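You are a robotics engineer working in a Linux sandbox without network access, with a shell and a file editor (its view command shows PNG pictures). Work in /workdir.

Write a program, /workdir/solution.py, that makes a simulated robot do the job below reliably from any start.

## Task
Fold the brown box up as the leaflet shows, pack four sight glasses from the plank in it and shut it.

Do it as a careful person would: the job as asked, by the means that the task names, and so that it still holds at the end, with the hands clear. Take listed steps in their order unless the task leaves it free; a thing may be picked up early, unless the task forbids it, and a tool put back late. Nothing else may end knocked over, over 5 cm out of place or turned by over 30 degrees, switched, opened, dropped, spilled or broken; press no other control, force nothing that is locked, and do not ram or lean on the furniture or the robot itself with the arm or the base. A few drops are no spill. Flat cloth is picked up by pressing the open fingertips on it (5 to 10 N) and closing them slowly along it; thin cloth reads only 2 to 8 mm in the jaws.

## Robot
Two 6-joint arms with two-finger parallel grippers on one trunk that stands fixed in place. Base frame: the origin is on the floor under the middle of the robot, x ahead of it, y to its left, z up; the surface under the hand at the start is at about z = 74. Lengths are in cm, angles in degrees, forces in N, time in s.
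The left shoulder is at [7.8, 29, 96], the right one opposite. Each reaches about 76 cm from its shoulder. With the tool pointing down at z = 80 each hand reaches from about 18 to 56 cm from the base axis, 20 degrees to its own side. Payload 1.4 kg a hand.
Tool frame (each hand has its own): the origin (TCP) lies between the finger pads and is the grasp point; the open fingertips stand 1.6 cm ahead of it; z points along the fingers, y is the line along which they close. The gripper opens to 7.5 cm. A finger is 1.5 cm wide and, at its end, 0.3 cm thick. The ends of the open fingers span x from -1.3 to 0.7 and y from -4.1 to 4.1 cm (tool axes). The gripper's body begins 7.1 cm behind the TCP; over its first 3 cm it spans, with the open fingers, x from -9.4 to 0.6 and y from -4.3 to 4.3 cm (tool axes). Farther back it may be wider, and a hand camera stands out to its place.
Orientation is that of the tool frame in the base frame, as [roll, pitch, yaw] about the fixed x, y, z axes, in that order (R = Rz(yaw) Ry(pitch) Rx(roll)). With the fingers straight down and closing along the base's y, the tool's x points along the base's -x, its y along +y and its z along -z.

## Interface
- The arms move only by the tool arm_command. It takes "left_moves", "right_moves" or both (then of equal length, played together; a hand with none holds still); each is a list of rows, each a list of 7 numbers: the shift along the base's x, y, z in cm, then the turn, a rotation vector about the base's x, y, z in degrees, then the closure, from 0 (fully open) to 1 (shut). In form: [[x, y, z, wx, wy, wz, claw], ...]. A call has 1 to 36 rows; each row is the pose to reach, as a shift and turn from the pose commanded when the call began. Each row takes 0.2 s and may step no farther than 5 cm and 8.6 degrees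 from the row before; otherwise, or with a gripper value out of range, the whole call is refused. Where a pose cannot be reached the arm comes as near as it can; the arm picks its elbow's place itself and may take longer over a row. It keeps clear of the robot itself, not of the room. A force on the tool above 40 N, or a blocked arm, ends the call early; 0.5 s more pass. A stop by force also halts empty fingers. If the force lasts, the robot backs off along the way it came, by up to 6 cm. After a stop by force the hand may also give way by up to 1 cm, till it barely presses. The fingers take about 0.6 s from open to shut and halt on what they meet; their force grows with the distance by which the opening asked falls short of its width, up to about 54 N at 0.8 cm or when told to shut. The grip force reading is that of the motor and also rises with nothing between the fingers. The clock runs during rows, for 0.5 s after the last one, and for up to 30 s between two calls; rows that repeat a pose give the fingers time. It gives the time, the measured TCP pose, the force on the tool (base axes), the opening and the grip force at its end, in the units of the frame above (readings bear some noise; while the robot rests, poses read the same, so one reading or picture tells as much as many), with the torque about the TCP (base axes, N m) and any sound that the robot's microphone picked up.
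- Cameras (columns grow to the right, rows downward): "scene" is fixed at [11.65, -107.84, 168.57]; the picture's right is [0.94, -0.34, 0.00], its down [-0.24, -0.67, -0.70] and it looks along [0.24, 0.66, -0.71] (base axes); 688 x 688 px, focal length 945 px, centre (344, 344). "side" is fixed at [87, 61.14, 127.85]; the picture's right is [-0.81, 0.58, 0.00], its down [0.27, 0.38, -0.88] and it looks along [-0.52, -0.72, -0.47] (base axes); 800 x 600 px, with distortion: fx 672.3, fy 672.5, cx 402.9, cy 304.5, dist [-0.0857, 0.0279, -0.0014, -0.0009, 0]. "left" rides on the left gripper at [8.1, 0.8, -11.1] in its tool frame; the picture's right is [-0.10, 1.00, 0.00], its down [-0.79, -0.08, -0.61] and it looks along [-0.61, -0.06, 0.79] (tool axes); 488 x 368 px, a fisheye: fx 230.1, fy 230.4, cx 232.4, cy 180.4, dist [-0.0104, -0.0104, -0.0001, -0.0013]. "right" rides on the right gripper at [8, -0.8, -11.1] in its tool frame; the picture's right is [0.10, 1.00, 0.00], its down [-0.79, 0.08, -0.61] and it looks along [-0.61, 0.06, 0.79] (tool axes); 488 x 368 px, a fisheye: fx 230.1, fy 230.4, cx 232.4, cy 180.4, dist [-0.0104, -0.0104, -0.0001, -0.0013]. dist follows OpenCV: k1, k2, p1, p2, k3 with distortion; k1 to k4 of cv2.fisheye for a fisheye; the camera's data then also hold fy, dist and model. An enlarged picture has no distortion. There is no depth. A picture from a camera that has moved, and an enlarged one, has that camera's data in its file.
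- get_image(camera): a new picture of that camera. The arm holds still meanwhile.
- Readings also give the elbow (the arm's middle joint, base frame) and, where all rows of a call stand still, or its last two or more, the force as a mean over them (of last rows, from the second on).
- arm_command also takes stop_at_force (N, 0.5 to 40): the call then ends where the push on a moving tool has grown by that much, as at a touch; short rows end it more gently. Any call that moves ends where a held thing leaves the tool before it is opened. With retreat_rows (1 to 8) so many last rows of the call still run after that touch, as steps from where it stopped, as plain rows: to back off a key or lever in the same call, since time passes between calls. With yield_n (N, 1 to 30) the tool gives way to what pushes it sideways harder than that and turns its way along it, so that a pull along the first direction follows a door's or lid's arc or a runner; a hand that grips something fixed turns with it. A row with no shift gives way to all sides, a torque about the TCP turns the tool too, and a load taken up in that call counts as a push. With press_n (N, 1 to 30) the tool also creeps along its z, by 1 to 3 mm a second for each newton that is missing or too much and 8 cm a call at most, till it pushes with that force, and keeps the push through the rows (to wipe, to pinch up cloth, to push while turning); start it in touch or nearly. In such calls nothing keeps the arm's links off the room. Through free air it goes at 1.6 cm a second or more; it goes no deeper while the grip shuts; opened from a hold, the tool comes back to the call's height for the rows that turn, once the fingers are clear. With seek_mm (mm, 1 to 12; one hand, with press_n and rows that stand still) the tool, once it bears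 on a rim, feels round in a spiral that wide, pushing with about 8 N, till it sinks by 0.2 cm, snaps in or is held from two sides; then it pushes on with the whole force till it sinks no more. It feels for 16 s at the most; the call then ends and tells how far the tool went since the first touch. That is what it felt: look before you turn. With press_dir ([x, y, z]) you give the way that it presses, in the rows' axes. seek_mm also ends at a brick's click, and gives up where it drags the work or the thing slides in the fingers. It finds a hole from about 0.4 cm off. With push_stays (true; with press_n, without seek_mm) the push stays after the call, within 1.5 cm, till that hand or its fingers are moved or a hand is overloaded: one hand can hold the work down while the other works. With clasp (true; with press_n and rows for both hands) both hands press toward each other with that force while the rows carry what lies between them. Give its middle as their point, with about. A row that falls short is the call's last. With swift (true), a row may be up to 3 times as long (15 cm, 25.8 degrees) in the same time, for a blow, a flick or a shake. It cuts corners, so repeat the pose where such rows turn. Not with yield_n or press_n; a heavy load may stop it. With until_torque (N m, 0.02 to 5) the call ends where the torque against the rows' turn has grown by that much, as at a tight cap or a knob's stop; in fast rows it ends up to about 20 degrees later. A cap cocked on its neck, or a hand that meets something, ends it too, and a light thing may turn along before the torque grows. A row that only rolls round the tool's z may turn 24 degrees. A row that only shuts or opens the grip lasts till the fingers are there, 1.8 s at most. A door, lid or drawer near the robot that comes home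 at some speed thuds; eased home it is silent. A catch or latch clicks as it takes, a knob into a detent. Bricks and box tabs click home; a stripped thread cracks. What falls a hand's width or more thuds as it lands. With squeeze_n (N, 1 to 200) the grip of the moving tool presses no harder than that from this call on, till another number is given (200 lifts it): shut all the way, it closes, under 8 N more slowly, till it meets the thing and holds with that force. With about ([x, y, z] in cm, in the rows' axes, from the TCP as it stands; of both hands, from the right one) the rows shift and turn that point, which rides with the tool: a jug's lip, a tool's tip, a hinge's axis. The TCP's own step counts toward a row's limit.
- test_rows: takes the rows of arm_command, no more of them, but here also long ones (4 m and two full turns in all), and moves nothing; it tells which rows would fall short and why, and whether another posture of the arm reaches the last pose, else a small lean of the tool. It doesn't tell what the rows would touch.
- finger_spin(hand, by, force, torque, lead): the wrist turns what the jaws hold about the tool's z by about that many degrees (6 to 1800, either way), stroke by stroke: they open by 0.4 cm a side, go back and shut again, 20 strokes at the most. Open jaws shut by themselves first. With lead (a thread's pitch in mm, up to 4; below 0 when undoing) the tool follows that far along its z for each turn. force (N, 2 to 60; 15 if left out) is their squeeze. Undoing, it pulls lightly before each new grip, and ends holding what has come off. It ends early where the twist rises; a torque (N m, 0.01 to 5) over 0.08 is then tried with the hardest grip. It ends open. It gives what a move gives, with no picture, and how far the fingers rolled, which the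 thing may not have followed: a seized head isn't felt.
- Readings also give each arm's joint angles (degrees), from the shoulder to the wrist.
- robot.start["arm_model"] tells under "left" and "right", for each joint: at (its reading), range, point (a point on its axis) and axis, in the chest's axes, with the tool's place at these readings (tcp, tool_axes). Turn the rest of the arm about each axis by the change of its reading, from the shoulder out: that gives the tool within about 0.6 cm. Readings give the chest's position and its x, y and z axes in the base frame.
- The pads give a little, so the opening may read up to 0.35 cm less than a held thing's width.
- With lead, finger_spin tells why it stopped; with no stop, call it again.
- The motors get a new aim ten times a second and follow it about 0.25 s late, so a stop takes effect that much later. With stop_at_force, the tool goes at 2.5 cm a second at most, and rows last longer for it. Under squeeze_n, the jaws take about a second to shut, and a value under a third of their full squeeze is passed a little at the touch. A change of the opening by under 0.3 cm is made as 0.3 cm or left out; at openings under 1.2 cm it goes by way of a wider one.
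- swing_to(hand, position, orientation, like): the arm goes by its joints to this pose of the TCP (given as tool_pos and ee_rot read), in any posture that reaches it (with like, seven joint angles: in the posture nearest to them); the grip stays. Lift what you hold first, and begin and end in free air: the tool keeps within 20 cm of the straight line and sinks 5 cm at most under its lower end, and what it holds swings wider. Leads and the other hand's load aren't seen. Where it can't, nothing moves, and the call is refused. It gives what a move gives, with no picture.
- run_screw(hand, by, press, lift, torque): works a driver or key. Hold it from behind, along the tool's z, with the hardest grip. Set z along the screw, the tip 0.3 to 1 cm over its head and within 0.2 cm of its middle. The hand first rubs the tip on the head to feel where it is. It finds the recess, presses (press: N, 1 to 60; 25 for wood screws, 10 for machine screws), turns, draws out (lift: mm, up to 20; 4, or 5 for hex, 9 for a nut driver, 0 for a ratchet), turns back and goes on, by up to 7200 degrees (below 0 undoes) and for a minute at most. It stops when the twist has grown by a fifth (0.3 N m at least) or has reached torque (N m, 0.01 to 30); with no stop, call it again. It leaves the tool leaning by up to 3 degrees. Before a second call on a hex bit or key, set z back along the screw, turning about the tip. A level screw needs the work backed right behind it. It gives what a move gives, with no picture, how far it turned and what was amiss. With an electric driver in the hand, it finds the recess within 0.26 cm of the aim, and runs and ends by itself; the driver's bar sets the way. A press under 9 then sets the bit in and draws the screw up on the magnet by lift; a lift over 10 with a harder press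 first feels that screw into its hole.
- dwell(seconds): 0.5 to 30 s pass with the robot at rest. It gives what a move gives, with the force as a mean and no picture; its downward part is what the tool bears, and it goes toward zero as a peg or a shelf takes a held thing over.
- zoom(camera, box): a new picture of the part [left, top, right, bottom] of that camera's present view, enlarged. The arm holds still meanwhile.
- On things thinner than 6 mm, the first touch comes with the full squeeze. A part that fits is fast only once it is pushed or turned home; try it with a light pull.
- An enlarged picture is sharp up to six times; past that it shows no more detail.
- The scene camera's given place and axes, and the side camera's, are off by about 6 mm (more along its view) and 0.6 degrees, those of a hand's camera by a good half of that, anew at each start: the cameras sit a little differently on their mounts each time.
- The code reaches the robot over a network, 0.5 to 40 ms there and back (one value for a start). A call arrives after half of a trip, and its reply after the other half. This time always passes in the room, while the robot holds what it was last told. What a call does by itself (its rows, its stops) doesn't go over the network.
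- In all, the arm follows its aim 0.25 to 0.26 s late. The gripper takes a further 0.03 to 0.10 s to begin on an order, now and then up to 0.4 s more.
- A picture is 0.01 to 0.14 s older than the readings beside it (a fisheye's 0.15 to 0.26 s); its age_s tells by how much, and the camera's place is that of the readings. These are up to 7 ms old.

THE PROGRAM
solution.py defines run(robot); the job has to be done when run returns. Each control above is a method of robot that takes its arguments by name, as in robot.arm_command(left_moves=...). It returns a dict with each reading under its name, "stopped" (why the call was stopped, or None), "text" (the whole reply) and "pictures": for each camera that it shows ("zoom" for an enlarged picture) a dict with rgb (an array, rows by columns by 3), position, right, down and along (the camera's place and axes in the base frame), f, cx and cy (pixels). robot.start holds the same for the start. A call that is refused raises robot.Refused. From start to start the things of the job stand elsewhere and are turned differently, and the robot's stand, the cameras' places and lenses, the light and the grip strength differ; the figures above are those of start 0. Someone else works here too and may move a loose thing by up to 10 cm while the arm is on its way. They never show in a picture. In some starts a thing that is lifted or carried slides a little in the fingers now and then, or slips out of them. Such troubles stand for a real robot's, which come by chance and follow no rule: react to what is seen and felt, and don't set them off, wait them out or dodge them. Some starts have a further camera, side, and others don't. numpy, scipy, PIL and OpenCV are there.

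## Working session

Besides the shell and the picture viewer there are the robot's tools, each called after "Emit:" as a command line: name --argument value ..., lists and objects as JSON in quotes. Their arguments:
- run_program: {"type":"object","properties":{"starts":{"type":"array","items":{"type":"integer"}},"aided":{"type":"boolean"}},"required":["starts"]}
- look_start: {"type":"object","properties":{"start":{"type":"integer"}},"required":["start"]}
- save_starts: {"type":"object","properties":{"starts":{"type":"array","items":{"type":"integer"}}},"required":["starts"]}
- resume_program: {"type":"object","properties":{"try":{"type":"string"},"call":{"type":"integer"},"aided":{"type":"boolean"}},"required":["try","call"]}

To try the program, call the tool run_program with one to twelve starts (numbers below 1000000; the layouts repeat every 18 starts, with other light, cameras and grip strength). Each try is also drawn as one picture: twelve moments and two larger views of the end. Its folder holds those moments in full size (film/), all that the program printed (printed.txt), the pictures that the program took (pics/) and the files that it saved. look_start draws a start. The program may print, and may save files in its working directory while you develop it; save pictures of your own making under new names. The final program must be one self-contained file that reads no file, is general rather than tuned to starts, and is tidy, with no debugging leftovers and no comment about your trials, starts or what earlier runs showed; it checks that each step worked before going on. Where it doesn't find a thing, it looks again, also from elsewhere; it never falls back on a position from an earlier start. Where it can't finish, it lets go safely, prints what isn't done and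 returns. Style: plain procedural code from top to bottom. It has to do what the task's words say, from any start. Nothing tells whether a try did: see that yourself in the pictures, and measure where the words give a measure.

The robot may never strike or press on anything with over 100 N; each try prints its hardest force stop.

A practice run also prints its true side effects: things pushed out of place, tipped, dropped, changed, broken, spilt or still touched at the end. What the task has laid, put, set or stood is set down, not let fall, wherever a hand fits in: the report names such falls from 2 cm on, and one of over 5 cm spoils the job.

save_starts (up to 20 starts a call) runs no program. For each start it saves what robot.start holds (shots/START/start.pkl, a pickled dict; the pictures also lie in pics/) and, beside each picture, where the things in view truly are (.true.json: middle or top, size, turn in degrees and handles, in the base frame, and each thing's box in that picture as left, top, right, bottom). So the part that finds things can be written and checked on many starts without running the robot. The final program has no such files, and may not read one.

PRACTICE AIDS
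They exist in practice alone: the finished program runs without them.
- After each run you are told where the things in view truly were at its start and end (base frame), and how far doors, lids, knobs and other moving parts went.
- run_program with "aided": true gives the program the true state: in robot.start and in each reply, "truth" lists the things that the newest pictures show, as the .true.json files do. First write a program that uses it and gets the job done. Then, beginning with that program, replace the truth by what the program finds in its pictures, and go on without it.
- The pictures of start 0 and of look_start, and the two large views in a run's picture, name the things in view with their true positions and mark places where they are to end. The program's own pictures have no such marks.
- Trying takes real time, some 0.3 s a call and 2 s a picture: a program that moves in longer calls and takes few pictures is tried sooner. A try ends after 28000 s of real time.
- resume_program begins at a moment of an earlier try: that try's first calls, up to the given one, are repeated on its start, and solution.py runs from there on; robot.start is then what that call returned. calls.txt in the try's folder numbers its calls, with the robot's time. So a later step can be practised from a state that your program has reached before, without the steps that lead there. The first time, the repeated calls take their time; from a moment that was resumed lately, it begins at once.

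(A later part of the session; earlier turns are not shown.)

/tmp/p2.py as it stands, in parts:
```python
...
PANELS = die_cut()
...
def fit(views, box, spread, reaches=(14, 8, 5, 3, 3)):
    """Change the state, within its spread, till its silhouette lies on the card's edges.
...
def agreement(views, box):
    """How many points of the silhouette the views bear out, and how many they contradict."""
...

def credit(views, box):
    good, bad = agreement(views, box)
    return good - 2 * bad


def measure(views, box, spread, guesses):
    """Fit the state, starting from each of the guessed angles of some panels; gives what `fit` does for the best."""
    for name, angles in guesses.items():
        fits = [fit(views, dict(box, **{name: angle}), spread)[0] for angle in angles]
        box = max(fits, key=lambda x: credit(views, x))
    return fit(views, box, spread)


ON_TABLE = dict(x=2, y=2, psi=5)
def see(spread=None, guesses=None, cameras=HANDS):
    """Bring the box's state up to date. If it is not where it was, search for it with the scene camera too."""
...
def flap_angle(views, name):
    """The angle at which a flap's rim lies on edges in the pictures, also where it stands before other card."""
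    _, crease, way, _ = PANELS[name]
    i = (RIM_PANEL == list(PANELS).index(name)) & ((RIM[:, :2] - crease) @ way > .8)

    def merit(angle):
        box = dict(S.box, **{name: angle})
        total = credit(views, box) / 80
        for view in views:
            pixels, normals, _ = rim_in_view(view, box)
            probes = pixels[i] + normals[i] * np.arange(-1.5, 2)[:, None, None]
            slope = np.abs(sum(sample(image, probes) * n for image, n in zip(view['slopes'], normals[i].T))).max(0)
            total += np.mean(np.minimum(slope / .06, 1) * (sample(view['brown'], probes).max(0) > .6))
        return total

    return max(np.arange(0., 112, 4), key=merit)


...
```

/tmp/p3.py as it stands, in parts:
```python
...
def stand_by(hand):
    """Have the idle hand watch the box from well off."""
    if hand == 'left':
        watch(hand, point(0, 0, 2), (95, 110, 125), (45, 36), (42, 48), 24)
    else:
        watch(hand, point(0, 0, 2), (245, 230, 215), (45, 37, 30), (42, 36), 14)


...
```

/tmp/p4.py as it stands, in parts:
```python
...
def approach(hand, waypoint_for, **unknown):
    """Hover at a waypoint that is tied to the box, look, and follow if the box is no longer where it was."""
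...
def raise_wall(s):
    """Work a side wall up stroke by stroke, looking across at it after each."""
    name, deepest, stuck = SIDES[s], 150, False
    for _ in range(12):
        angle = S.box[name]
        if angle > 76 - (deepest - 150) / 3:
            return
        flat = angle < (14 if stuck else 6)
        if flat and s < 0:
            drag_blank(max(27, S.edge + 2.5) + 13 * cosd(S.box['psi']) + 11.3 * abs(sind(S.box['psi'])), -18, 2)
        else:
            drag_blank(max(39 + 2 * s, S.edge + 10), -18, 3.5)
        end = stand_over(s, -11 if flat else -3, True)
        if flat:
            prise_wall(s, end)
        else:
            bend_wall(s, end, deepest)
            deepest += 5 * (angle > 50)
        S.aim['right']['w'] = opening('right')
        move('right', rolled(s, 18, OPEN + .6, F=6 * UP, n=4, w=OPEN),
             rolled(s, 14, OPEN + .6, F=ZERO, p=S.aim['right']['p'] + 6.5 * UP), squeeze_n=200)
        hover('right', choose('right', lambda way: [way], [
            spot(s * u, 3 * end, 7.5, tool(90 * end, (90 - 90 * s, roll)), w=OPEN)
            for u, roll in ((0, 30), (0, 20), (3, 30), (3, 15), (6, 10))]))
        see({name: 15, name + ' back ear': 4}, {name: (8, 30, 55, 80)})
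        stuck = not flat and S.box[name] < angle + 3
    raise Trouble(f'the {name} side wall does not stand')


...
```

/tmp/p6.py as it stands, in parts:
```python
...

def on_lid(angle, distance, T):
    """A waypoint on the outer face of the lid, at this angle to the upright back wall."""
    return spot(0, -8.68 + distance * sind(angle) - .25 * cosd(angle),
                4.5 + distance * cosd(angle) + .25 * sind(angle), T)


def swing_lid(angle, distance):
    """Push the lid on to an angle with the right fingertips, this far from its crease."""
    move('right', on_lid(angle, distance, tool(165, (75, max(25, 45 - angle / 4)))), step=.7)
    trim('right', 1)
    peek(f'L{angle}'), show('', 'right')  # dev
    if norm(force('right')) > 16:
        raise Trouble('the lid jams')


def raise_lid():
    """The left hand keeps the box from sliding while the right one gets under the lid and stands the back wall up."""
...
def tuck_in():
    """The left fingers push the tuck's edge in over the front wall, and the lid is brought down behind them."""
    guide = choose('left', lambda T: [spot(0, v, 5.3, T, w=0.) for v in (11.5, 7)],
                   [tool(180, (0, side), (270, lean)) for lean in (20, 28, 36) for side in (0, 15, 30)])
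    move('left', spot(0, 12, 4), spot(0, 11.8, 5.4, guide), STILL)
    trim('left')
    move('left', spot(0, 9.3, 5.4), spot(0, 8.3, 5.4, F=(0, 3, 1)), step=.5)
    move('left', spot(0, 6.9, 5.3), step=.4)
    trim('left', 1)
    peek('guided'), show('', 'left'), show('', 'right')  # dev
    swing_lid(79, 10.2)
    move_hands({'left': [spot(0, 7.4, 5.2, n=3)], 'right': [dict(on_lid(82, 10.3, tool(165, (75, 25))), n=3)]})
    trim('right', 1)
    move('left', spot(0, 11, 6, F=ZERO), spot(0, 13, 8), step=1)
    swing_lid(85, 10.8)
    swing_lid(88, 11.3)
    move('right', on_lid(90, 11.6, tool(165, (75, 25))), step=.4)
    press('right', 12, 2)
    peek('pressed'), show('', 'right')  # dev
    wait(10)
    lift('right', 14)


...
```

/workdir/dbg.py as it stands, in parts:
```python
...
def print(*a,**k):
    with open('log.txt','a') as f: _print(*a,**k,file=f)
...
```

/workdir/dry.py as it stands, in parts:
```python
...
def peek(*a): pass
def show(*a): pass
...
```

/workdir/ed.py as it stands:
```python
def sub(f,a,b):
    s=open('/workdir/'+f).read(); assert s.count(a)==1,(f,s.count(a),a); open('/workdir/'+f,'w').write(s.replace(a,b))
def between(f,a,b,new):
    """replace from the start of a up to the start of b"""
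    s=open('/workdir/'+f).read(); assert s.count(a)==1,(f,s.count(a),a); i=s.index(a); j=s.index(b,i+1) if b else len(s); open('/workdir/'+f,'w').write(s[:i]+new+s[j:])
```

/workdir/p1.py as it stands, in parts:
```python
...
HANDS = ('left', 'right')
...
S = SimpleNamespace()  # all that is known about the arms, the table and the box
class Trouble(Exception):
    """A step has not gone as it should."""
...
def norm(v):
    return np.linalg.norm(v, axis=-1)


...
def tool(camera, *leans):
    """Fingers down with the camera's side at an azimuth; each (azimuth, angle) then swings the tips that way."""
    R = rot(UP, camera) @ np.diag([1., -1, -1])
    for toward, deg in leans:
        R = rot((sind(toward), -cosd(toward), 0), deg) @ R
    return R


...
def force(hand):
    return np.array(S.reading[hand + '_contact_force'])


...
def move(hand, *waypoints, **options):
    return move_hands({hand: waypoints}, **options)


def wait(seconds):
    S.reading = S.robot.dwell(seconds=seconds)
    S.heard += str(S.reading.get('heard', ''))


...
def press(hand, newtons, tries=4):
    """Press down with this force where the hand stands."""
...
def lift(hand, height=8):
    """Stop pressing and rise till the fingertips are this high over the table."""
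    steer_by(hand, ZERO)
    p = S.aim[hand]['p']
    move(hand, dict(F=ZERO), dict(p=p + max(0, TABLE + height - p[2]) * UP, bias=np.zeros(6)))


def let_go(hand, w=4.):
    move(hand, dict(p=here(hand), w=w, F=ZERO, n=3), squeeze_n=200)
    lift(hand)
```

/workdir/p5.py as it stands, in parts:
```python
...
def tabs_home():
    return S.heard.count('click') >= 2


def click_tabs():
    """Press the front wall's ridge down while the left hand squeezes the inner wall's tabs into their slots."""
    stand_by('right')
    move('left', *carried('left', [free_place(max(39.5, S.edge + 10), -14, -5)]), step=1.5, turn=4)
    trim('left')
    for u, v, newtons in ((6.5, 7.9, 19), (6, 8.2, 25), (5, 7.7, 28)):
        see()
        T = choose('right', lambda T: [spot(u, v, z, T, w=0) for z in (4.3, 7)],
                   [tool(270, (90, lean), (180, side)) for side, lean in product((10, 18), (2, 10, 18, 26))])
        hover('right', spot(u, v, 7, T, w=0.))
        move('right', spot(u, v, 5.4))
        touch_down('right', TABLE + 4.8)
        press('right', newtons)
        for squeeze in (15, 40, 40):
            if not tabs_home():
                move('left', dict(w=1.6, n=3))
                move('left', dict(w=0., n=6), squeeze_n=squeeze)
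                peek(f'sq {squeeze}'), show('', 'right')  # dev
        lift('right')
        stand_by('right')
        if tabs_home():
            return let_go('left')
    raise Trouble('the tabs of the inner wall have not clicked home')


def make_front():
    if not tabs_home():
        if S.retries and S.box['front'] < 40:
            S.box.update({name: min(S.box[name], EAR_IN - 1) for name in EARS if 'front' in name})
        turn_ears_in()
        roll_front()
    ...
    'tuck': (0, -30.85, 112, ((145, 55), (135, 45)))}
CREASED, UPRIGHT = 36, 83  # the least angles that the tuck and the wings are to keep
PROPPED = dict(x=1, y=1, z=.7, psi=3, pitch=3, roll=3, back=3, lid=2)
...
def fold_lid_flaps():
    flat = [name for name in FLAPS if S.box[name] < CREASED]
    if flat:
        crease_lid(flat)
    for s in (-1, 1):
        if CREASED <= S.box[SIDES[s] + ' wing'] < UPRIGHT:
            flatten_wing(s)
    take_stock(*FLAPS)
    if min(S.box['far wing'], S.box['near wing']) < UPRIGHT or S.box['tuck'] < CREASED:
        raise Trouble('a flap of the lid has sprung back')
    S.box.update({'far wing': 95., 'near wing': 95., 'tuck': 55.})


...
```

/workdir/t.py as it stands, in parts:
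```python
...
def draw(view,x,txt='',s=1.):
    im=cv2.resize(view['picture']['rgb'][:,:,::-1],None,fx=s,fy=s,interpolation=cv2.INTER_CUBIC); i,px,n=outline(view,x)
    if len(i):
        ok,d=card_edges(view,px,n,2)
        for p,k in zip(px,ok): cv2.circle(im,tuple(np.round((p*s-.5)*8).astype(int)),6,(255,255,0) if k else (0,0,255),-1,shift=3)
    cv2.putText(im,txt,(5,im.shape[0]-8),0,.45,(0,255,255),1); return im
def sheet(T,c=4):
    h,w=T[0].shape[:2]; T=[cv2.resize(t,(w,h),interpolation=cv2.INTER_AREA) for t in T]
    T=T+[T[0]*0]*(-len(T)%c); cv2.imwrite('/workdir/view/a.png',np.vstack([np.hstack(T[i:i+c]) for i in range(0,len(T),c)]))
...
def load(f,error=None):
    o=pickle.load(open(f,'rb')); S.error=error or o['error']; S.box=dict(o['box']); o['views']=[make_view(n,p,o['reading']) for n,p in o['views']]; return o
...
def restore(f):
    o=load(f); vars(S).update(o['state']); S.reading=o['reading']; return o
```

```bash
cd /workdir; python3 - <<'E'
from ed import *
sub('p2.py','''def credit(views, box):
    good, bad = agreement(views, box)
    return good - 2 * bad
''','''def credit(views, box, strictness=2):
    good, bad = agreement(views, box)
    return good - strictness * bad
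''')
sub('p2.py','box = max(fits, key=lambda x: credit(views, x))','box = max(fits, key=lambda x: credit(views, x, 7))')
sub('p2.py','total = credit(views, box) / 80','total = credit(views, box, 4) / 80')
sub('p2.py','return max(np.arange(0., 112, 4), key=merit)',"return max(np.arange(-48. if name.endswith(' ear') else 0., 112, 4), key=merit)")
sub('p4.py','''        see({name: 15, name + ' back ear': 4}, {name: (8, 30, 55, 80)})
''','''        S.box[name + ' back ear'] = 2.
        see({name: 15, name + ' back ear': 5}, {name: (8, 30, 55, 80)})
''')
E
for s in 18 19 20 21 24 26 33 34 35; do echo "## $s"; grep -A22 "== up" runs/102_start$s/log.txt | head -23 | tail -16 | grep -v "^  [a-z]* l " | cut -c1-140 | paste -sd' ' | sed 's/box [-0-9. ]*(e [-0-9. ]*)//g; s/#[0-9]* t[0-9]*//g; s/|r [-0-9 ]*//g; s/| 0.0 [0-9.]*//g; s/  */ /g'; done
cat > z7.py <<'E'
exec(open('/workdir/t.py').read())
T=[]
for d in sorted(glob.glob('runs/102_*')):
  for f in sorted(glob.glob(d+'/look*.pkl')):
    o=pickle.load(open(f,'rb')); w=o['where']; t=o['stale']
    if 'take_stock' not in w or len(o['views'])!=2 or t.get('lid',0)<70: continue
    o=restore(f); V=o['views']; S.box.update({n:90. for n in PANELS if n!='base'}); r=[]
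    for g in (78,90):
        x=fit(V,dict(S.box,lid=g,back=88.),{**ON_TABLE,'lid':12,'back':2})[0]; r+= [round(x['lid']+x['back'],1),agreement(V,x)]
    print(f[14:],t['back'],t['lid'],round(t['lid']+t['back'],1),t.get('tuck'),[(a,tuple(map(int,b))) for a,b in zip(r[::2],r[1::2])]); 
    if f[14:16] in ('18','33','35'): T+=[draw(v,x,f[14:16],1.3) for v in V]
    break
sheet(T,2)
E
python3 z7.py
```

```text
## 18
 r 0.07 -2.37 9.30 |e 0.1 0.3 0.3 |F -0 -0 2 == L68 lid 66 r 0.04 0.08 8.35 |e 0.0 0.0 0.1 |F -2 -3 0 == L75 lid 74 r 0.08 1.04 7.26 |e 0.1 0.1 -0.1 |F -3 -1 2 == guided tk 112 r 0.10 1.05 7.35 |e 0.1 0.1 0.0 |F -2 -3 4 == L79 lid 77 r 0.04 1.27 6.78 |e 0.0 -0.0 0.1 |F -3 -5 5 == L85 lid 86 tk 92 r 0.10 2.21 5.56 |e 0.1 0.2 -0.1 |F -1 -0 1 == L88 lid 89 r -0.00 2.49 5.06 |e -0.0 -0.1 -0.1 |F -1 -2 2 == pressed lid 94 tk 86 r 0.08 2.37 3.96 |e -0.1 0.1 0.0 |F -1 -1 17 
## 19
 r -0.07 -2.39 9.19 |e -0.1 0.3 0.2 |F -3 -1 2 == L68 lid 66 r -0.00 0.19 8.31 |e -0.0 0.2 0.0 |F -3 -2 1 == L75 lid 73 r -0.04 1.01 7.39 |e -0.0 0.1 0.1 |F -3 -2 2 == guided tk 110 r 0.02 1.01 7.45 |e 0.0 0.1 0.1 |F -1 -6 9 == L79 bk 88 lid 80 r -0.03 1.15 6.66 |e -0.0 -0.1 -0.0 |F -1 -8 9 == L85 lid 89 tk 89 r 0.01 2.31 5.65 |e 0.0 0.3 -0.0 |F -2 -1 2 == L88 r -0.04 2.70 5.10 |e -0.0 0.1 -0.0 |F -2 0 2 == pressed lid 95 tk 85 r -0.17 2.59 4.08 |e -0.1 0.2 0.0 |F -1 -1 15 
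## 20
 r -0.02 -2.39 9.24 |e -0.0 0.3 0.2 |F -1 -1 2 == L68 lid 66 r -0.05 0.13 8.30 |e -0.1 0.1 0.0 |F -3 -3 1 == L75 lid 74 r 0.06 1.17 7.37 |e 0.1 0.3 0.0 |F 1 -0 2 == guided tk 94 r 0.09 1.00 7.46 |e 0.1 0.1 0.1 |F -0 -2 5 == L79 bk 88 lid 80 tk 111 r 0.00 1.06 6.66 |e 0.0 -0.2 -0.0 |F 1 -7 10 == L85 lid 86 tk 93 r 0.07 2.28 5.54 |e 0.1 0.2 -0.2 |F 4 0 -0 == L88 r 0.04 2.68 5.18 |e 0.0 0.1 0.0 |F -2 -3 3 == pressed lid 92 tk 89 r -0.15 2.60 4.13 |e -0.1 0.1 -0.0 |F -1 -3 16 
## 21
 r -0.06 -2.32 9.14 |e -0.1 0.4 0.1 |F -1 -0 2 == L68 lid 66 r -0.07 0.16 8.34 |e -0.1 0.1 0.0 |F -3 -2 2 == L75 lid 73 r -0.07 1.12 7.39 |e -0.1 0.2 0.1 |F 1 2 2 == guided tk 84 r -0.09 0.99 7.46 |e -0.1 0.1 0.1 |F 0 -5 10 == L79 bk 86 lid 82 tk 111 r -0.12 1.07 6.56 |e -0.1 -0.2 -0.1 |F -2 -10 12 == L85 bk 90 lid 86 tk 93 r 0.02 2.30 5.55 |e 0.0 0.2 -0.1 |F 3 0 -1 == L88 r 0.16 2.77 5.14 |e 0.2 0.2 -0.0 |F 0 0 2 == pressed lid 92 tk 88 r 0.23 2.54 4.08 |e 0.1 -0.2 -0.2 |F -0 -1 14 
## 24
 r 0.06 -2.45 9.31 |e 0.1 0.2 0.3 |F -1 -0 2 == L68 lid 67 r 0.02 0.05 8.22 |e 0.0 0.0 -0.1 |F -3 -1 1 == L75 lid 74 r -0.01 0.97 7.23 |e -0.0 0.1 -0.1 |F -2 -3 2 == guided tk 91 r 0.13 0.94 7.29 |e 0.1 0.0 -0.0 |F -1 -5 7 == L79 lid 78 tk 110 r 0.05 1.17 6.67 |e 0.1 -0.1 -0.0 |F 1 -7 10 == L85 bk 87 lid 88 tk 89 r 0.20 2.45 5.80 |e 0.2 0.4 0.1 |F 0 1 1 == L88 lid 91 r 0.07 2.64 5.14 |e 0.1 0.0 -0.0 |F -3 -1 2 == pressed lid 95 tk 84 r -0.13 2.23 4.01 |e -0.2 -0.1 -0.2 |F 1 1 13 
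## 26
 r -0.03 -2.49 9.22 |e -0.0 0.2 0.2 |F 2 -1 2 == L68 lid 65 r -0.07 0.13 8.37 |e -0.1 0.1 0.1 |F -3 -1 1 == L75 lid 73 r -0.05 0.98 7.38 |e -0.1 0.1 0.1 |F -2 -1 1 == guided tk 87 r 0.00 1.02 7.45 |e 0.0 0.1 0.1 |F 0 -8 13 == L79 lid 80 tk 109 r -0.04 1.11 6.53 |e -0.0 -0.2 -0.2 |F -1 -7 9 == L85 lid 89 tk 89 r 0.18 2.33 5.62 |e 0.2 0.3 -0.1 |F -0 -1 -0 == L88 r 0.02 2.62 5.15 |e 0.0 0.0 0.0 |F -1 -4 2 == pressed lid 95 tk 85 r -0.34 2.27 3.95 |e -0.0 0.0 -0.0 |F -0 -1 15 
## 33
 r -0.60 -2.53 8.73 |e -0.6 0.1 -0.3 |F -2 -1 1 == L68 lid 69 r -0.59 0.22 7.84 |e -0.6 0.2 -0.5 |F -3 -2 1 == L75 lid 76 r -0.48 1.11 6.99 |e -0.5 0.2 -0.3 |F -0 -1 1 == guided tk 110 r -0.46 1.08 7.13 |e -0.5 0.2 -0.2 |F -0 -6 7 == L79 lid 79 r -0.53 1.28 6.45 |e -0.5 -0.0 -0.2 |F -2 -10 13 Trouble: the lid jams ['shut_lid:1717', 'tuck_in:1701', 'swing_lid:1666'] == trouble == see take_stock:827 bk 86(80) lid 86(106) tk 90(55) == stock bk 86(80) lid 86(106) tk 90(8) Trouble: the lid is not shut with its tuck inside
## 34
 r 0.06 -2.51 9.20 |e 0.1 0.2 0.2 |F 1 0 1 == L68 lid 66 r 0.01 0.23 8.38 |e 0.0 0.2 0.1 |F -3 -1 1 == L75 lid 73 r -0.04 0.99 7.42 |e -0.0 0.1 0.1 |F -2 -1 2 == guided tk 87 r 0.03 0.83 7.42 |e 0.0 -0.1 0.1 |F -0 -5 7 == L79 lid 82 tk 110 r -0.02 0.99 6.56 |e -0.0 -0.3 -0.1 |F -3 -8 9 == L85 lid 90 tk 89 r -0.06 2.19 5.52 |e -0.1 0.1 -0.2 |F -0 -1 -1 == L88 r -0.10 2.70 5.14 |e -0.1 0.1 -0.0 |F -2 -1 2 == pressed lid 95 tk 83 r -0.30 2.44 4.01 |e -0.1 -0.2 -0.3 |F 1 -0 14 
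## 35
 r -0.13 -2.48 9.06 |e -0.1 0.2 0.0 |F -3 0 2 == L68 lid 67 r 0.01 0.15 8.26 |e 0.0 0.1 -0.0 |F -3 -1 2 == L75 lid 74 r -0.08 1.04 7.33 |e -0.1 0.1 -0.0 |F -3 -2 1 == guided tk 110 r -0.09 0.90 7.45 |e -0.1 -0.0 0.1 |F 0 -7 10 == L79 lid 81 r -0.11 1.00 6.58 |e -0.1 -0.3 -0.1 |F -2 -8 8 == L85 lid 90 tk 88 r 0.30 2.30 5.46 |e 0.3 0.2 -0.2 |F 2 1 0 == L88 r -0.00 2.68 4.94 |e -0.0 0.1 -0.2 |F 1 0 2 == pressed lid 93 r -0.11 2.86 4.06 |e -0.0 0.1 0.0 |F 2 -0 16 
18/look1058.pkl 88.4 93.9 182.3 86.0 [(np.float64(176.9), (696, 11)), (np.float64(178.7), (691, 6))]
19/look0841.pkl 87.3 95.0 182.3 84.5 [(np.float64(177.1), (872, 1)), (np.float64(179.5), (763, 1))]
20/look0891.pkl 89.9 92.5 182.4 88.6 [(np.float64(177.6), (815, 2)), (np.float64(179.4), (745, 1))]
21/look0961.pkl 89.7 92.6 182.3 87.7 [(np.float64(177.9), (806, 0)), (np.float64(178.5), (767, 0))]
24/look1131.pkl 87.3 95.0 182.3 84.5 [(np.float64(180.2), (619, 2)), (np.float64(180.2), (624, 2))]
26/look0971.pkl 87.3 95.0 182.3 84.7 [(np.float64(177.3), (779, 1)), (np.float64(179.4), (727, 1))]
33/look0945.pkl 86.4 86.5 172.9 89.7 [(np.float64(173.2), (610, 55)), (np.float64(173.2), (610, 52))]
34/look1091.pkl 87.3 95.0 182.3 82.8 [(np.float64(179.4), (644, 2)), (np.float64(179.5), (651, 3))]
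35/look0927.pkl 87.4 94.9 182.3 87.5 [(np.float64(177.7), (772, 7)), (np.float64(177.8), (785, 6))]
```

View /workdir/view/a.png

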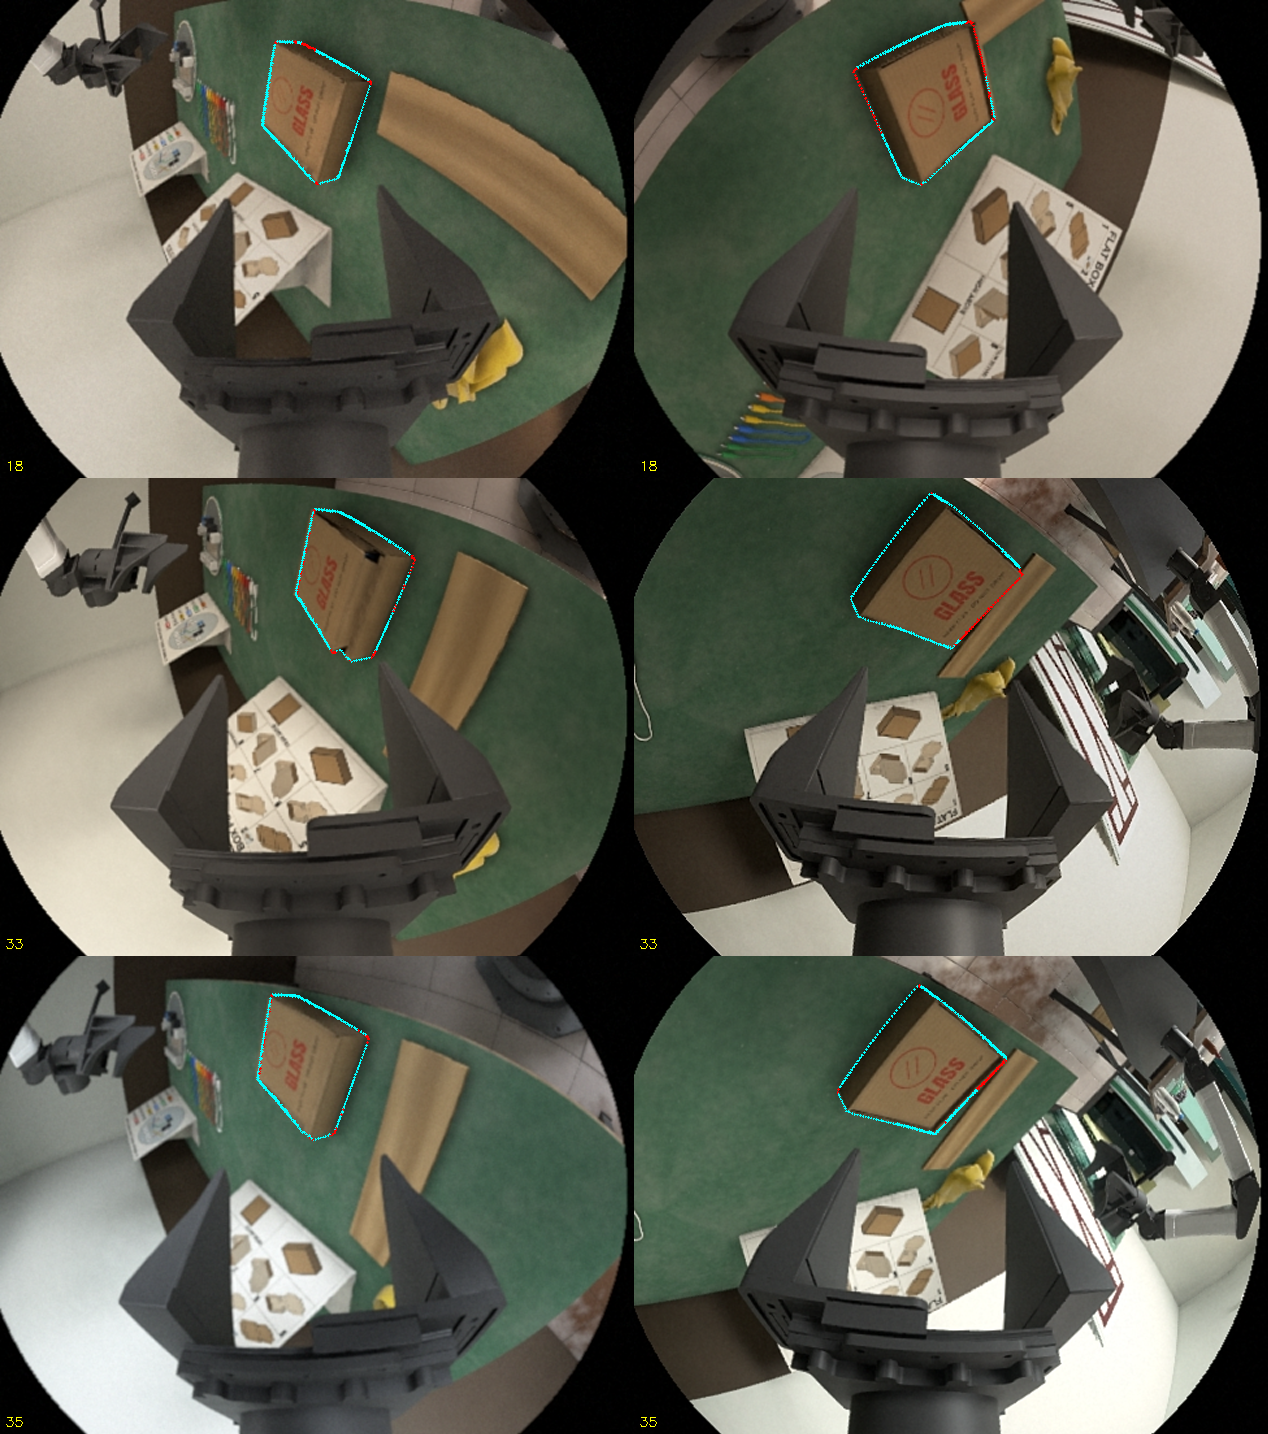

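```bash
cd /workdir; for s in 18 19 20 21 23 24 26 33 34 35; do echo "## $s"; sed -n '/== shut/,/make_front done/p' runs/102_start$s/log.txt | cut -c1-140 | sed 's/box [-0-9. ]*(e [-0-9. ]*)//g; s/#[0-9]* t[0-9]*//g; s/|r [-0-9 ]*//g; s/succeeds.*//; s/  */ /g' | paste -sd' '; grep -E "top [0-9]+" runs/102_start$s/log.txt | sed 's/.* top /top /' | cut -c1-7 | paste -sd' '; done
```

```text
## 18
== shut N 89 Ffe 90 top 69 in 111  l -3.43 8.31 1.87 |e 0.6 0.0 0.5 |F -2 -1 10 | 0.86 27.9 == see click_tabs:1329 box 38.8 -14.3 -5 tilt 1  heard click, click  == sq 15 top 90 in 90  r 6.36 7.76 4.40 |e -0.2 -0.0 -0.2 |F -1 -1 16 | 0.0 41.7 -- make_front done cpu 7
top 7 i top 69  top 90  top 88  top 85(
## 19
== shut N 89 top 69 in 111  l -3.52 8.16 1.52 |e 0.5 -0.1 0.1 |F -2 3 2 | 0.87 35.0 == see click_tabs:1329 box 39.0 -14.3 -5 tilt 1  heard click, click  == sq 15 top 88 in 92  r 6.69 8.02 4.47 |e -0.2 0.0 -0.2 |F -0 0 16 | 0.0 39.6 -- make_front done cpu 8
top 5 i top 69  top 88  top 85( top 83( top 83( top 83( top 83( top 83( top 83( top 83( top 83(
## 20
== shut N 87 fr 91 top 57 in 122  l -3.75 8.42 1.16 |e 0.3 0.1 -0.2 |F 2 -3 2 | 0.83 46.8 == see click_tabs:1329 box 38.7 -13.3 -5 tilt 1 top 58(75) in 121(105) == sq 15 F 88 Ffe 90 top 73 in 108  r 6.55 7.79 4.66 |e -0.1 -0.1 -0.1 |F -0 0 16 | 0.0 39.6  heard click, click  == sq 40 top 80 in 100  r 6.53 7.75 4.57 |e -0.1 -0.2 -0.2 |F 0 1 16 | 0.0 39.1 -- make_front done cpu 7
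top 57  top 58( top 73  top 80  top 79( top 78( top 77( top 77( top 75( top 75( top 75( top 75( top 74( top 74( top 74( top 74( top 74( top 74( top 74( top 74( top 74( top 74( top 74( top 74( top 73( top 73( top 73( top 73( top 73( top 73( top 73( top 73(
## 21
== shut N 88 top 71 in 110  l -3.69 8.48 1.58 |e 0.3 0.2 0.2 |F 1 -3 2 | 0.88 22.7 == see click_tabs:1329  == sq 15   r 6.62 8.37 4.67 |e 0.0 0.1 -0.2 |F -1 -1 18 | 0.0 43.7  heard click, click  == sq 40 top 83 in 98  r 6.64 8.32 4.57 |e 0.0 0.1 -0.3 |F -1 -1 16 | 0.0 43.7 -- make_front done cpu 7
top 4 b top 71  top 83  top 80  top 79( top 79( top 79( top 79( top 77( top 77( top 77( top 77( top 77( top 77( top 77( top 77( top 77( top 77( top 77( top 77( top 77( top 77( top 77( top 77( top 77( top 77( top 77( top 77(
## 23
== shut N 88 top 70 in 110  l -3.53 8.10 1.68 |e 0.5 -0.2 0.3 |F 0 -1 6 | 0.86 51.2 == see click_tabs:1329   heard click, click  == sq 15 F 89 top 90 in 91  r 6.57 8.03 4.14 |e 0.0 0.1 -0.2 |F -2 -0 17 | 0.0 36.1 -- make_front done cpu 5
top 3 top 70  top 90 
## 24
== shut N 89 Nfe 90 top 69 in 111  l -3.46 8.42 1.77 |e 0.5 0.1 0.4 |F -0 -1 5 | 0.84 39.0 == see click_tabs:1329 box 38.9 -15.6 -5 tilt 1 top 68(75) in 112(105)  heard click, click  == sq 15 top 86 in 95  r 6.56 8.09 4.44 |e 0.1 0.0 -0.1 |F -2 -2 16 | 0.0 41.4 -- make_front done cpu 9
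top 9 i top 69  top 68( top 86  top 82( top 80( top 80( top 80( top 80( top 80( top 80( top 80( top 80(
## 26
== shut N 90 Nfe 90 top 70 in 110  l -3.50 8.47 2.36 |e 0.5 0.2 1.0 |F -2 4 8 | 0.85 42.7 == see click_tabs:1329 box 39.5 -15.5 -5 tilt 4  heard click, click  == sq 15 top 86 in 94  r 6.95 8.05 4.26 |e 0.1 -0.1 -0.2 |F -2 0 16 | 0.0 39.0 -- make_front done cpu 6
top 10  top 70  top 86  top 84( top 83( top 83( top 83( top 83( top 83( top 83( top 83( top 83(
## 33
== shut N 90 top 69 in 111  l -3.75 8.24 1.48 |e 0.3 -0.1 0.1 |F -0 -1 8 | 0.84 53.0 == see click_tabs:1329   heard click, click  == sq 15 top 90 in 91  r 6.45 7.86 4.43 |e 0.0 -0.0 -0.2 |F -1 -0 15 | 0.0 37.9 -- make_front done cpu 7
top 7 i top 69  top 90  top 86(
## 34
== shut N 88 top 71 in 109  l -3.42 8.09 1.95 |e 0.6 -0.2 0.5 |F -1 -3 11 | 0.86 48.5 == see click_tabs:1329 box 39.7 -16.0 0 tilt 2  heard click, click  == sq 15 top 90 in 91  r 6.41 7.98 4.45 |e -0.2 -0.1 -0.2 |F 1 1 16 | 0.0 39.6 -- make_front done cpu 7
top 4 top 71  top 90  top 86(
## 35
== shut N 88 fr 90 top 71 in 109  l -3.49 8.08 1.60 |e 0.5 -0.2 0.2 |F -1 -4 6 | 0.84 53.4 == see click_tabs:1329   heard click, click  == sq 15 top 89 in 92  r 6.70 7.91 4.44 |e -0.2 -0.1 -0.2 |F -1 0 16 | 0.0 41.8 -- make_front done cpu 7
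top 5 i top 71  top 89  top 86  top 84  top 83( top 83( top 83( top 83( top 83( top 83( top 83( top 83(
```

```bash
cd /workdir; python3 - <<'E'
from ed import *
sub('p5.py','''        lift('right')
        stand_by('right')
        if tabs_home():
            return let_go('left')
''','''        if tabs_home():
            move('left', dict(w=2.5, n=3))
            press('right', 23, 2)
            wait(4)
            peek('sunk'), show('', 'right')  # dev
        lift('right')
        stand_by('right')
        if tabs_home():
            return let_go('left')
''')
sub('p5.py','CREASED, UPRIGHT = 36, 83  #','CREASED, UPRIGHT = 30, 70  #')
sub('p5.py','''    if min(S.box['far wing'], S.box['near wing']) < UPRIGHT or S.box['tuck'] < CREASED:
''','''    if min(S.box['far wing'] - UPRIGHT, S.box['near wing'] - UPRIGHT, S.box['tuck'] - CREASED) < -3 * S.retries:
''')
sub('p6.py',"if norm(force('right')) > 16:","if norm(force('right')) > 24:")
between('p6.py','''    swing_lid(85, 10.8)''',None,'''

def press_lid():
    """Press the lid home, and hold it there while its creases settle."""
    swing_lid(85, 10.8)
    swing_lid(88, 11.3)
    move('right', on_lid(90, 11.6, ON_TOP), step=.4)
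    press('right', 12, 2)
    peek('pressed'), show('', 'right')  # dev
    wait(10)
    lift('right', 14)


def shut_lid():
    if S.box['back'] + S.box['lid'] < 160:
        raise_lid()
        tuck_in()
    else:
        approach('right', lambda: dict(on_lid(68, 10, ON_TOP), w=0.))
    press_lid()
    S.box.update({name: 90. for name in PANELS if name != 'base'}, back=88.)
    for hand in HANDS:
        stand_by(hand)
    views = see(dict(lid=12, back=2))
    if S.box['back'] + S.box['lid'] < 175.5 or credit(views, dict(S.box, tuck=10.)) > credit(views, S.box):
        raise Trouble('the lid is not shut with its tuck inside')
''')
sub('p6.py','''def on_lid(angle''','''ON_TOP = tool(165, (75, 25))  # the right tool's turn on the lid once that is nearly down


def on_lid(angle''')
sub('p6.py',"dict(on_lid(82, 10.3, tool(165, (75, 25))), n=3)","dict(on_lid(82, 10.3, ON_TOP), n=3)")
E
sed -n '/^def tuck_in/,$p' p6.py; sed -n '/raise_side_walls done/,$p' runs/102_start32/log.txt | cut -c1-190 | tail -42;  sed -n '/raise_side_walls done/,/ears_in done/p' runs/102_start24/log.txt | cut -c1-190
```

```text
def tuck_in():
    """The left fingers push the tuck's edge in over the front wall, and the lid is brought down behind them."""
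    guide = choose('left', lambda T: [spot(0, v, 5.3, T, w=0.) for v in (11.5, 7)],
                   [tool(180, (0, side), (270, lean)) for lean in (20, 28, 36) for side in (0, 15, 30)])
    move('left', spot(0, 12, 4), spot(0, 11.8, 5.4, guide), STILL)
    trim('left')
    move('left', spot(0, 9.3, 5.4), spot(0, 8.3, 5.4, F=(0, 3, 1)), step=.5)
    move('left', spot(0, 6.9, 5.3), step=.4)
    trim('left', 1)
    peek('guided'), show('', 'left'), show('', 'right')  # dev
    swing_lid(79, 10.2)
    move_hands({'left': [spot(0, 7.4, 5.2, n=3)], 'right': [dict(on_lid(82, 10.3, ON_TOP), n=3)]})
    trim('right', 1)
    move('left', spot(0, 11, 6, F=ZERO), spot(0, 13, 8), step=1)


def press_lid():
    """Press the lid home, and hold it there while its creases settle."""
    swing_lid(85, 10.8)
    swing_lid(88, 11.3)
    move('right', on_lid(90, 11.6, ON_TOP), step=.4)
    press('right', 12, 2)
    peek('pressed'), show('', 'right')  # dev
    wait(10)
    lift('right', 14)


def shut_lid():
    if S.box['back'] + S.box['lid'] < 160:
        raise_lid()
        tuck_in()
    else:
        approach('right', lambda: dict(on_lid(68, 10, ON_TOP), w=0.))
    press_lid()
    S.box.update({name: 90. for name in PANELS if name != 'base'}, back=88.)
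    for hand in HANDS:
        stand_by(hand)
    views = see(dict(lid=12, back=2))
    if S.box['back'] + S.box['lid'] < 175.5 or credit(views, dict(S.box, tuck=10.)) > credit(views, S.box):
        raise Trouble('the lid is not shut with its tuck inside')
== bent #493 t658 box 39.3 -14.3 -9 (e -0.37 0.52 1.5) Nfe 116
== see approach:1006 #503 t674 box 39.2 -14.1 -8 (e -0.29 0.16 0.2) F 73(81)
  pinch r 8.64 -4.93 1.28 |e 0.2 0.1 -0.1 |r 0 -0 -0 |F 1 0 1 | 0.19 58.8
['T', 'far front ear', '0.20 -0.64 -0.74', '0.92 -0.13 0.36']
  ear l 6.78 4.94 2.30 |e 0.6 0.1 1.0 |r -1 -0 1 |F -8 10 13 | 3.55 1.0
== bent #512 t700 box 39.2 -14.7 -7 (e -0.29 0.76 -0.8) F 83 Ffe 154 Nfe 61
== see take_stock:827 #521 t716 box 39.2 -14.4 -7 (e -0.54 0.30 -0.4) Nfe 61(85)
== stock #521 t716 box 39.2 -14.4 -7 (e -0.54 0.30 -0.4)
Trouble: an ear has not gone in
['turn_ears_in:1275']
== trouble #522 t716 box 39.2 -14.4 -7 (e -0.54 0.30 -0.4)
== see take_stock:827 #531 t726 box 39.2 -14.4 -7 (e -0.57 0.24 -0.4)
== stock #531 t726 box 39.2 -14.4 -7 (e -0.57 0.24 -0.4)
== see approach:1006 #537 t738 box 39.2 -14.4 -7 (e -0.23 0.30 -0.1) F 80(81) Ffe 82(84)
  pinch r -8.37 -5.02 1.35 |e 0.1 -0.0 -0.0 |r 0 -0 0 |F 0 0 1 | 0.19 58.6
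['T', 'near front ear', '-0.20 -0.64 -0.74', '0.92 0.13 -0.36']
   STOP 543 stopped in row 27 (left hand): the force on the tool passed  succeeds:1753 turn_ears_in:1270 sweep_ear:1251
  ear l -8.01 9.83 2.46 |e 0.0 0.0 0.0 |r 0 0 0 |F -2 5 7 | 3.55 0.1
== bent #544 t754 box 39.7 -15.2 -9 (e -0.73 1.10 1.9)
== see take_stock:827 #553 t770 box 39.7 -15.1 -8 (e -0.55 0.08 -1.0) Nfe 62(85)
== stock #553 t770 box 39.7 -15.1 -8 (e -0.55 0.08 -1.0) Fbe 87(96)
Trouble: an ear has not gone in
['turn_ears_in:1275']
== trouble #554 t770 box 39.7 -15.1 -8 (e -0.55 0.08 -1.0)
== see take_stock:827 #563 t780 box 39.7 -15.1 -8 (e -0.57 0.03 -1.0) Fbe 87(96)
== stock #563 t780 box 39.7 -15.1 -8 (e -0.57 0.03 -1.0)
== see approach:1006 #569 t790 box 39.7 -15.1 -8 (e -0.30 0.06 -0.5)
  pinch r -8.39 -4.81 1.28 |e 0.0 0.2 -0.1 |r 0 -0 0 |F -2 -1 1 | 0.19 59.2
['T', 'near front ear', '-0.23 -0.44 -0.87', '0.93 0.16 -0.33']
Trouble: there is no free way for the left hand
['turn_ears_in:1270', 'sweep_ear:1250', 'hover:777', 'go:766']
== trouble #573 t795 box 39.4 -15.0 -8 (e -0.00 -0.04 -0.5) N 83
== see take_stock:827 #582 t806 box 39.8 -14.9 -9 (e -0.48 0.29 -0.2)
== stock #582 t806 box 39.8 -14.9 -9 (e -0.48 0.29 -0.2)
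== see approach:1006 #588 t816 box 39.8 -14.9 -9 (e -0.22 0.08 0.0) N 80(83)
  pinch r -8.25 -5.05 1.29 |e 0.2 -0.1 -0.1 |r -0 -0 0 |F -0 -1 -0 | 0.19 59.3
['T', 'near front ear', '-0.23 -0.44 -0.87', '0.93 0.16 -0.33']
Trouble: there is no free way for the left hand
['turn_ears_in:1270', 'sweep_ear:1250', 'hover:777', 'go:766']
== trouble #591 t821 box 39.7 -14.7 -8 (e -0.12 -0.12 -1.0)
TROUBLE gave up []
== end #596 t826 box 40.1 -14.7 -9 (e -0.52 -0.12 0.0)
-- raise_side_walls done #566 t678 cpu 30
== see approach:1006 #572 t688 box 37.6 -17.8 -14 (e 0.24 0.92 -0.8) Nfe 7(0)
  pinch r -8.61 -1.97 1.34 |e 0.1 0.0 -0.1 |r -0 0 -1 |F 1 0 0 | 0.21 60.4
== see shift_box:1112 #585 t709 box 38.8 -18.0 -3 (e 0.19 0.78 -0.7) Nfe 7(0)
== see approach:1006 #591 t722 box 38.8 -18.0 -3 (e 0.13 0.82 -1.0) Nfe 7(0)
  pinch l -8.54 5.98 1.42 |e 0.1 -0.0 0.0 |r 0 -0 -0 |F -2 2 1 | 0.21 58.6
['T', 'far back ear', '-0.12 0.54 -0.83', '-0.99 -0.00 0.14']
  ear r 7.30 -5.03 1.54 |e 1.8 0.3 0.2 |r 1 -4 0 |F -3 -1 2 | 3.57 0.1
== bent #600 t740 box 38.4 -18.1 -3 (e 0.53 0.92 -1.0) F 74 N 83 Fbe 171
['T', 'near back ear', '0.12 0.54 -0.83', '-0.99 -0.00 -0.14']
  ear r -6.70 -4.93 1.20 |e -1.2 0.5 -0.1 |r 1 3 -1 |F 2 -1 -2 | 3.57 0.1
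== bent #605 t752 box 38.7 -18.0 -3 (e 0.23 0.82 -1.0) Fbe 91 Nbe 166
== see approach:1006 #616 t774 box 38.6 -18.0 -3 (e 0.27 0.90 -0.6) F 73(81) N 73(74) Nfe 7(0) Nbe 88(85)
  pinch r -8.57 -4.93 1.30 |e 0.1 0.1 -0.1 |r 0 -0 0 |F -3 -1 2 | 0.21 49.9
['T', 'near front ear', '-0.20 -0.64 -0.74', '0.92 0.13 -0.36']
   STOP 623 stopped in row 25 (left hand): the force on the tool passed  succeeds:1753 turn_ears_in:1270 sweep_ear:1251
  ear l -8.47 10.29 2.66 |e 0.0 0.0 0.0 |r 0 0 0 |F 3 0 7 | 3.71 7.2
== bent #624 t795 box 38.9 -19.4 -6 (e -0.03 2.30 2.4) N 83 Nfe 20
   STOP 625 stopped in row 6 (left hand): the held thing left the tool;  succeeds:1753 turn_ears_in:1270 sweep_ear:1253
== see approach:1006 #636 t812 box 41.1 -19.1 -6 (e 0.10 0.88 -0.2) F 73(81) N 73(74)
== see approach:1006 #641 t816 box 41.1 -19.1 -6 (e 0.01 0.89 -0.4) F 73(81)
  pinch r 8.70 -5.08 1.45 |e 0.2 -0.1 0.0 |r -0 -0 0 |F -0 1 -0 | 0.21 58.0
['T', 'far front ear', '0.20 -0.64 -0.74', '0.85 -0.26 0.46']
  ear l 6.67 5.33 2.26 |e 0.5 0.5 1.0 |r -0 0 1 |F -10 10 15 | 3.6 0.4
== bent #652 t837 box 41.3 -20.2 -5 tilt 1 F 84 Ffe 142 Nfe 16
== see take_stock:827 #661 t853 box 41.1 -19.3 -5 (e -0.06 0.83 -0.8) Nfe 16(85)
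== stock #661 t853 box 41.1 -19.3 -5 (e -0.06 0.83 -0.8)
Trouble: an ear has not gone in
['turn_ears_in:1275']
== trouble #662 t853 box 41.1 -19.3 -5 (e -0.06 0.83 -0.8)
== see take_stock:827 #671 t862 box 41.1 -19.3 -5 (e -0.07 0.76 -0.9)
== stock #671 t862 box 41.1 -19.3 -5 (e -0.07 0.76 -0.9)
== see approach:1006 #679 t877 box 41.1 -19.3 -5 (e 0.25 0.82 -0.6) F 80(81) Ffe 75(80)
  pinch r -8.33 -4.91 1.43 |e 0.3 0.1 0.0 |r 1 -1 -1 |F 1 1 4 | 0.21 59.6
['T', 'near front ear', '-0.20 -0.64 -0.74', '0.92 0.13 -0.36']
  ear l -5.50 5.76 1.98 |e 0.6 0.9 0.7 |r 2 0 2 |F 6 12 17 | 3.6 0.2
== bent #689 t903 box 41.4 -19.8 -8 (e -0.05 1.32 2.4) N 82 Nfe 134
== see take_stock:827 #698 t920 box 41.8 -19.6 -8 (e -0.04 0.84 -0.5) Nfe 72(85)
== stock #698 t920 box 41.8 -19.6 -8 (e -0.04 0.84 -0.5)
-- turn_ears_in done #698 t920 cpu 18
```

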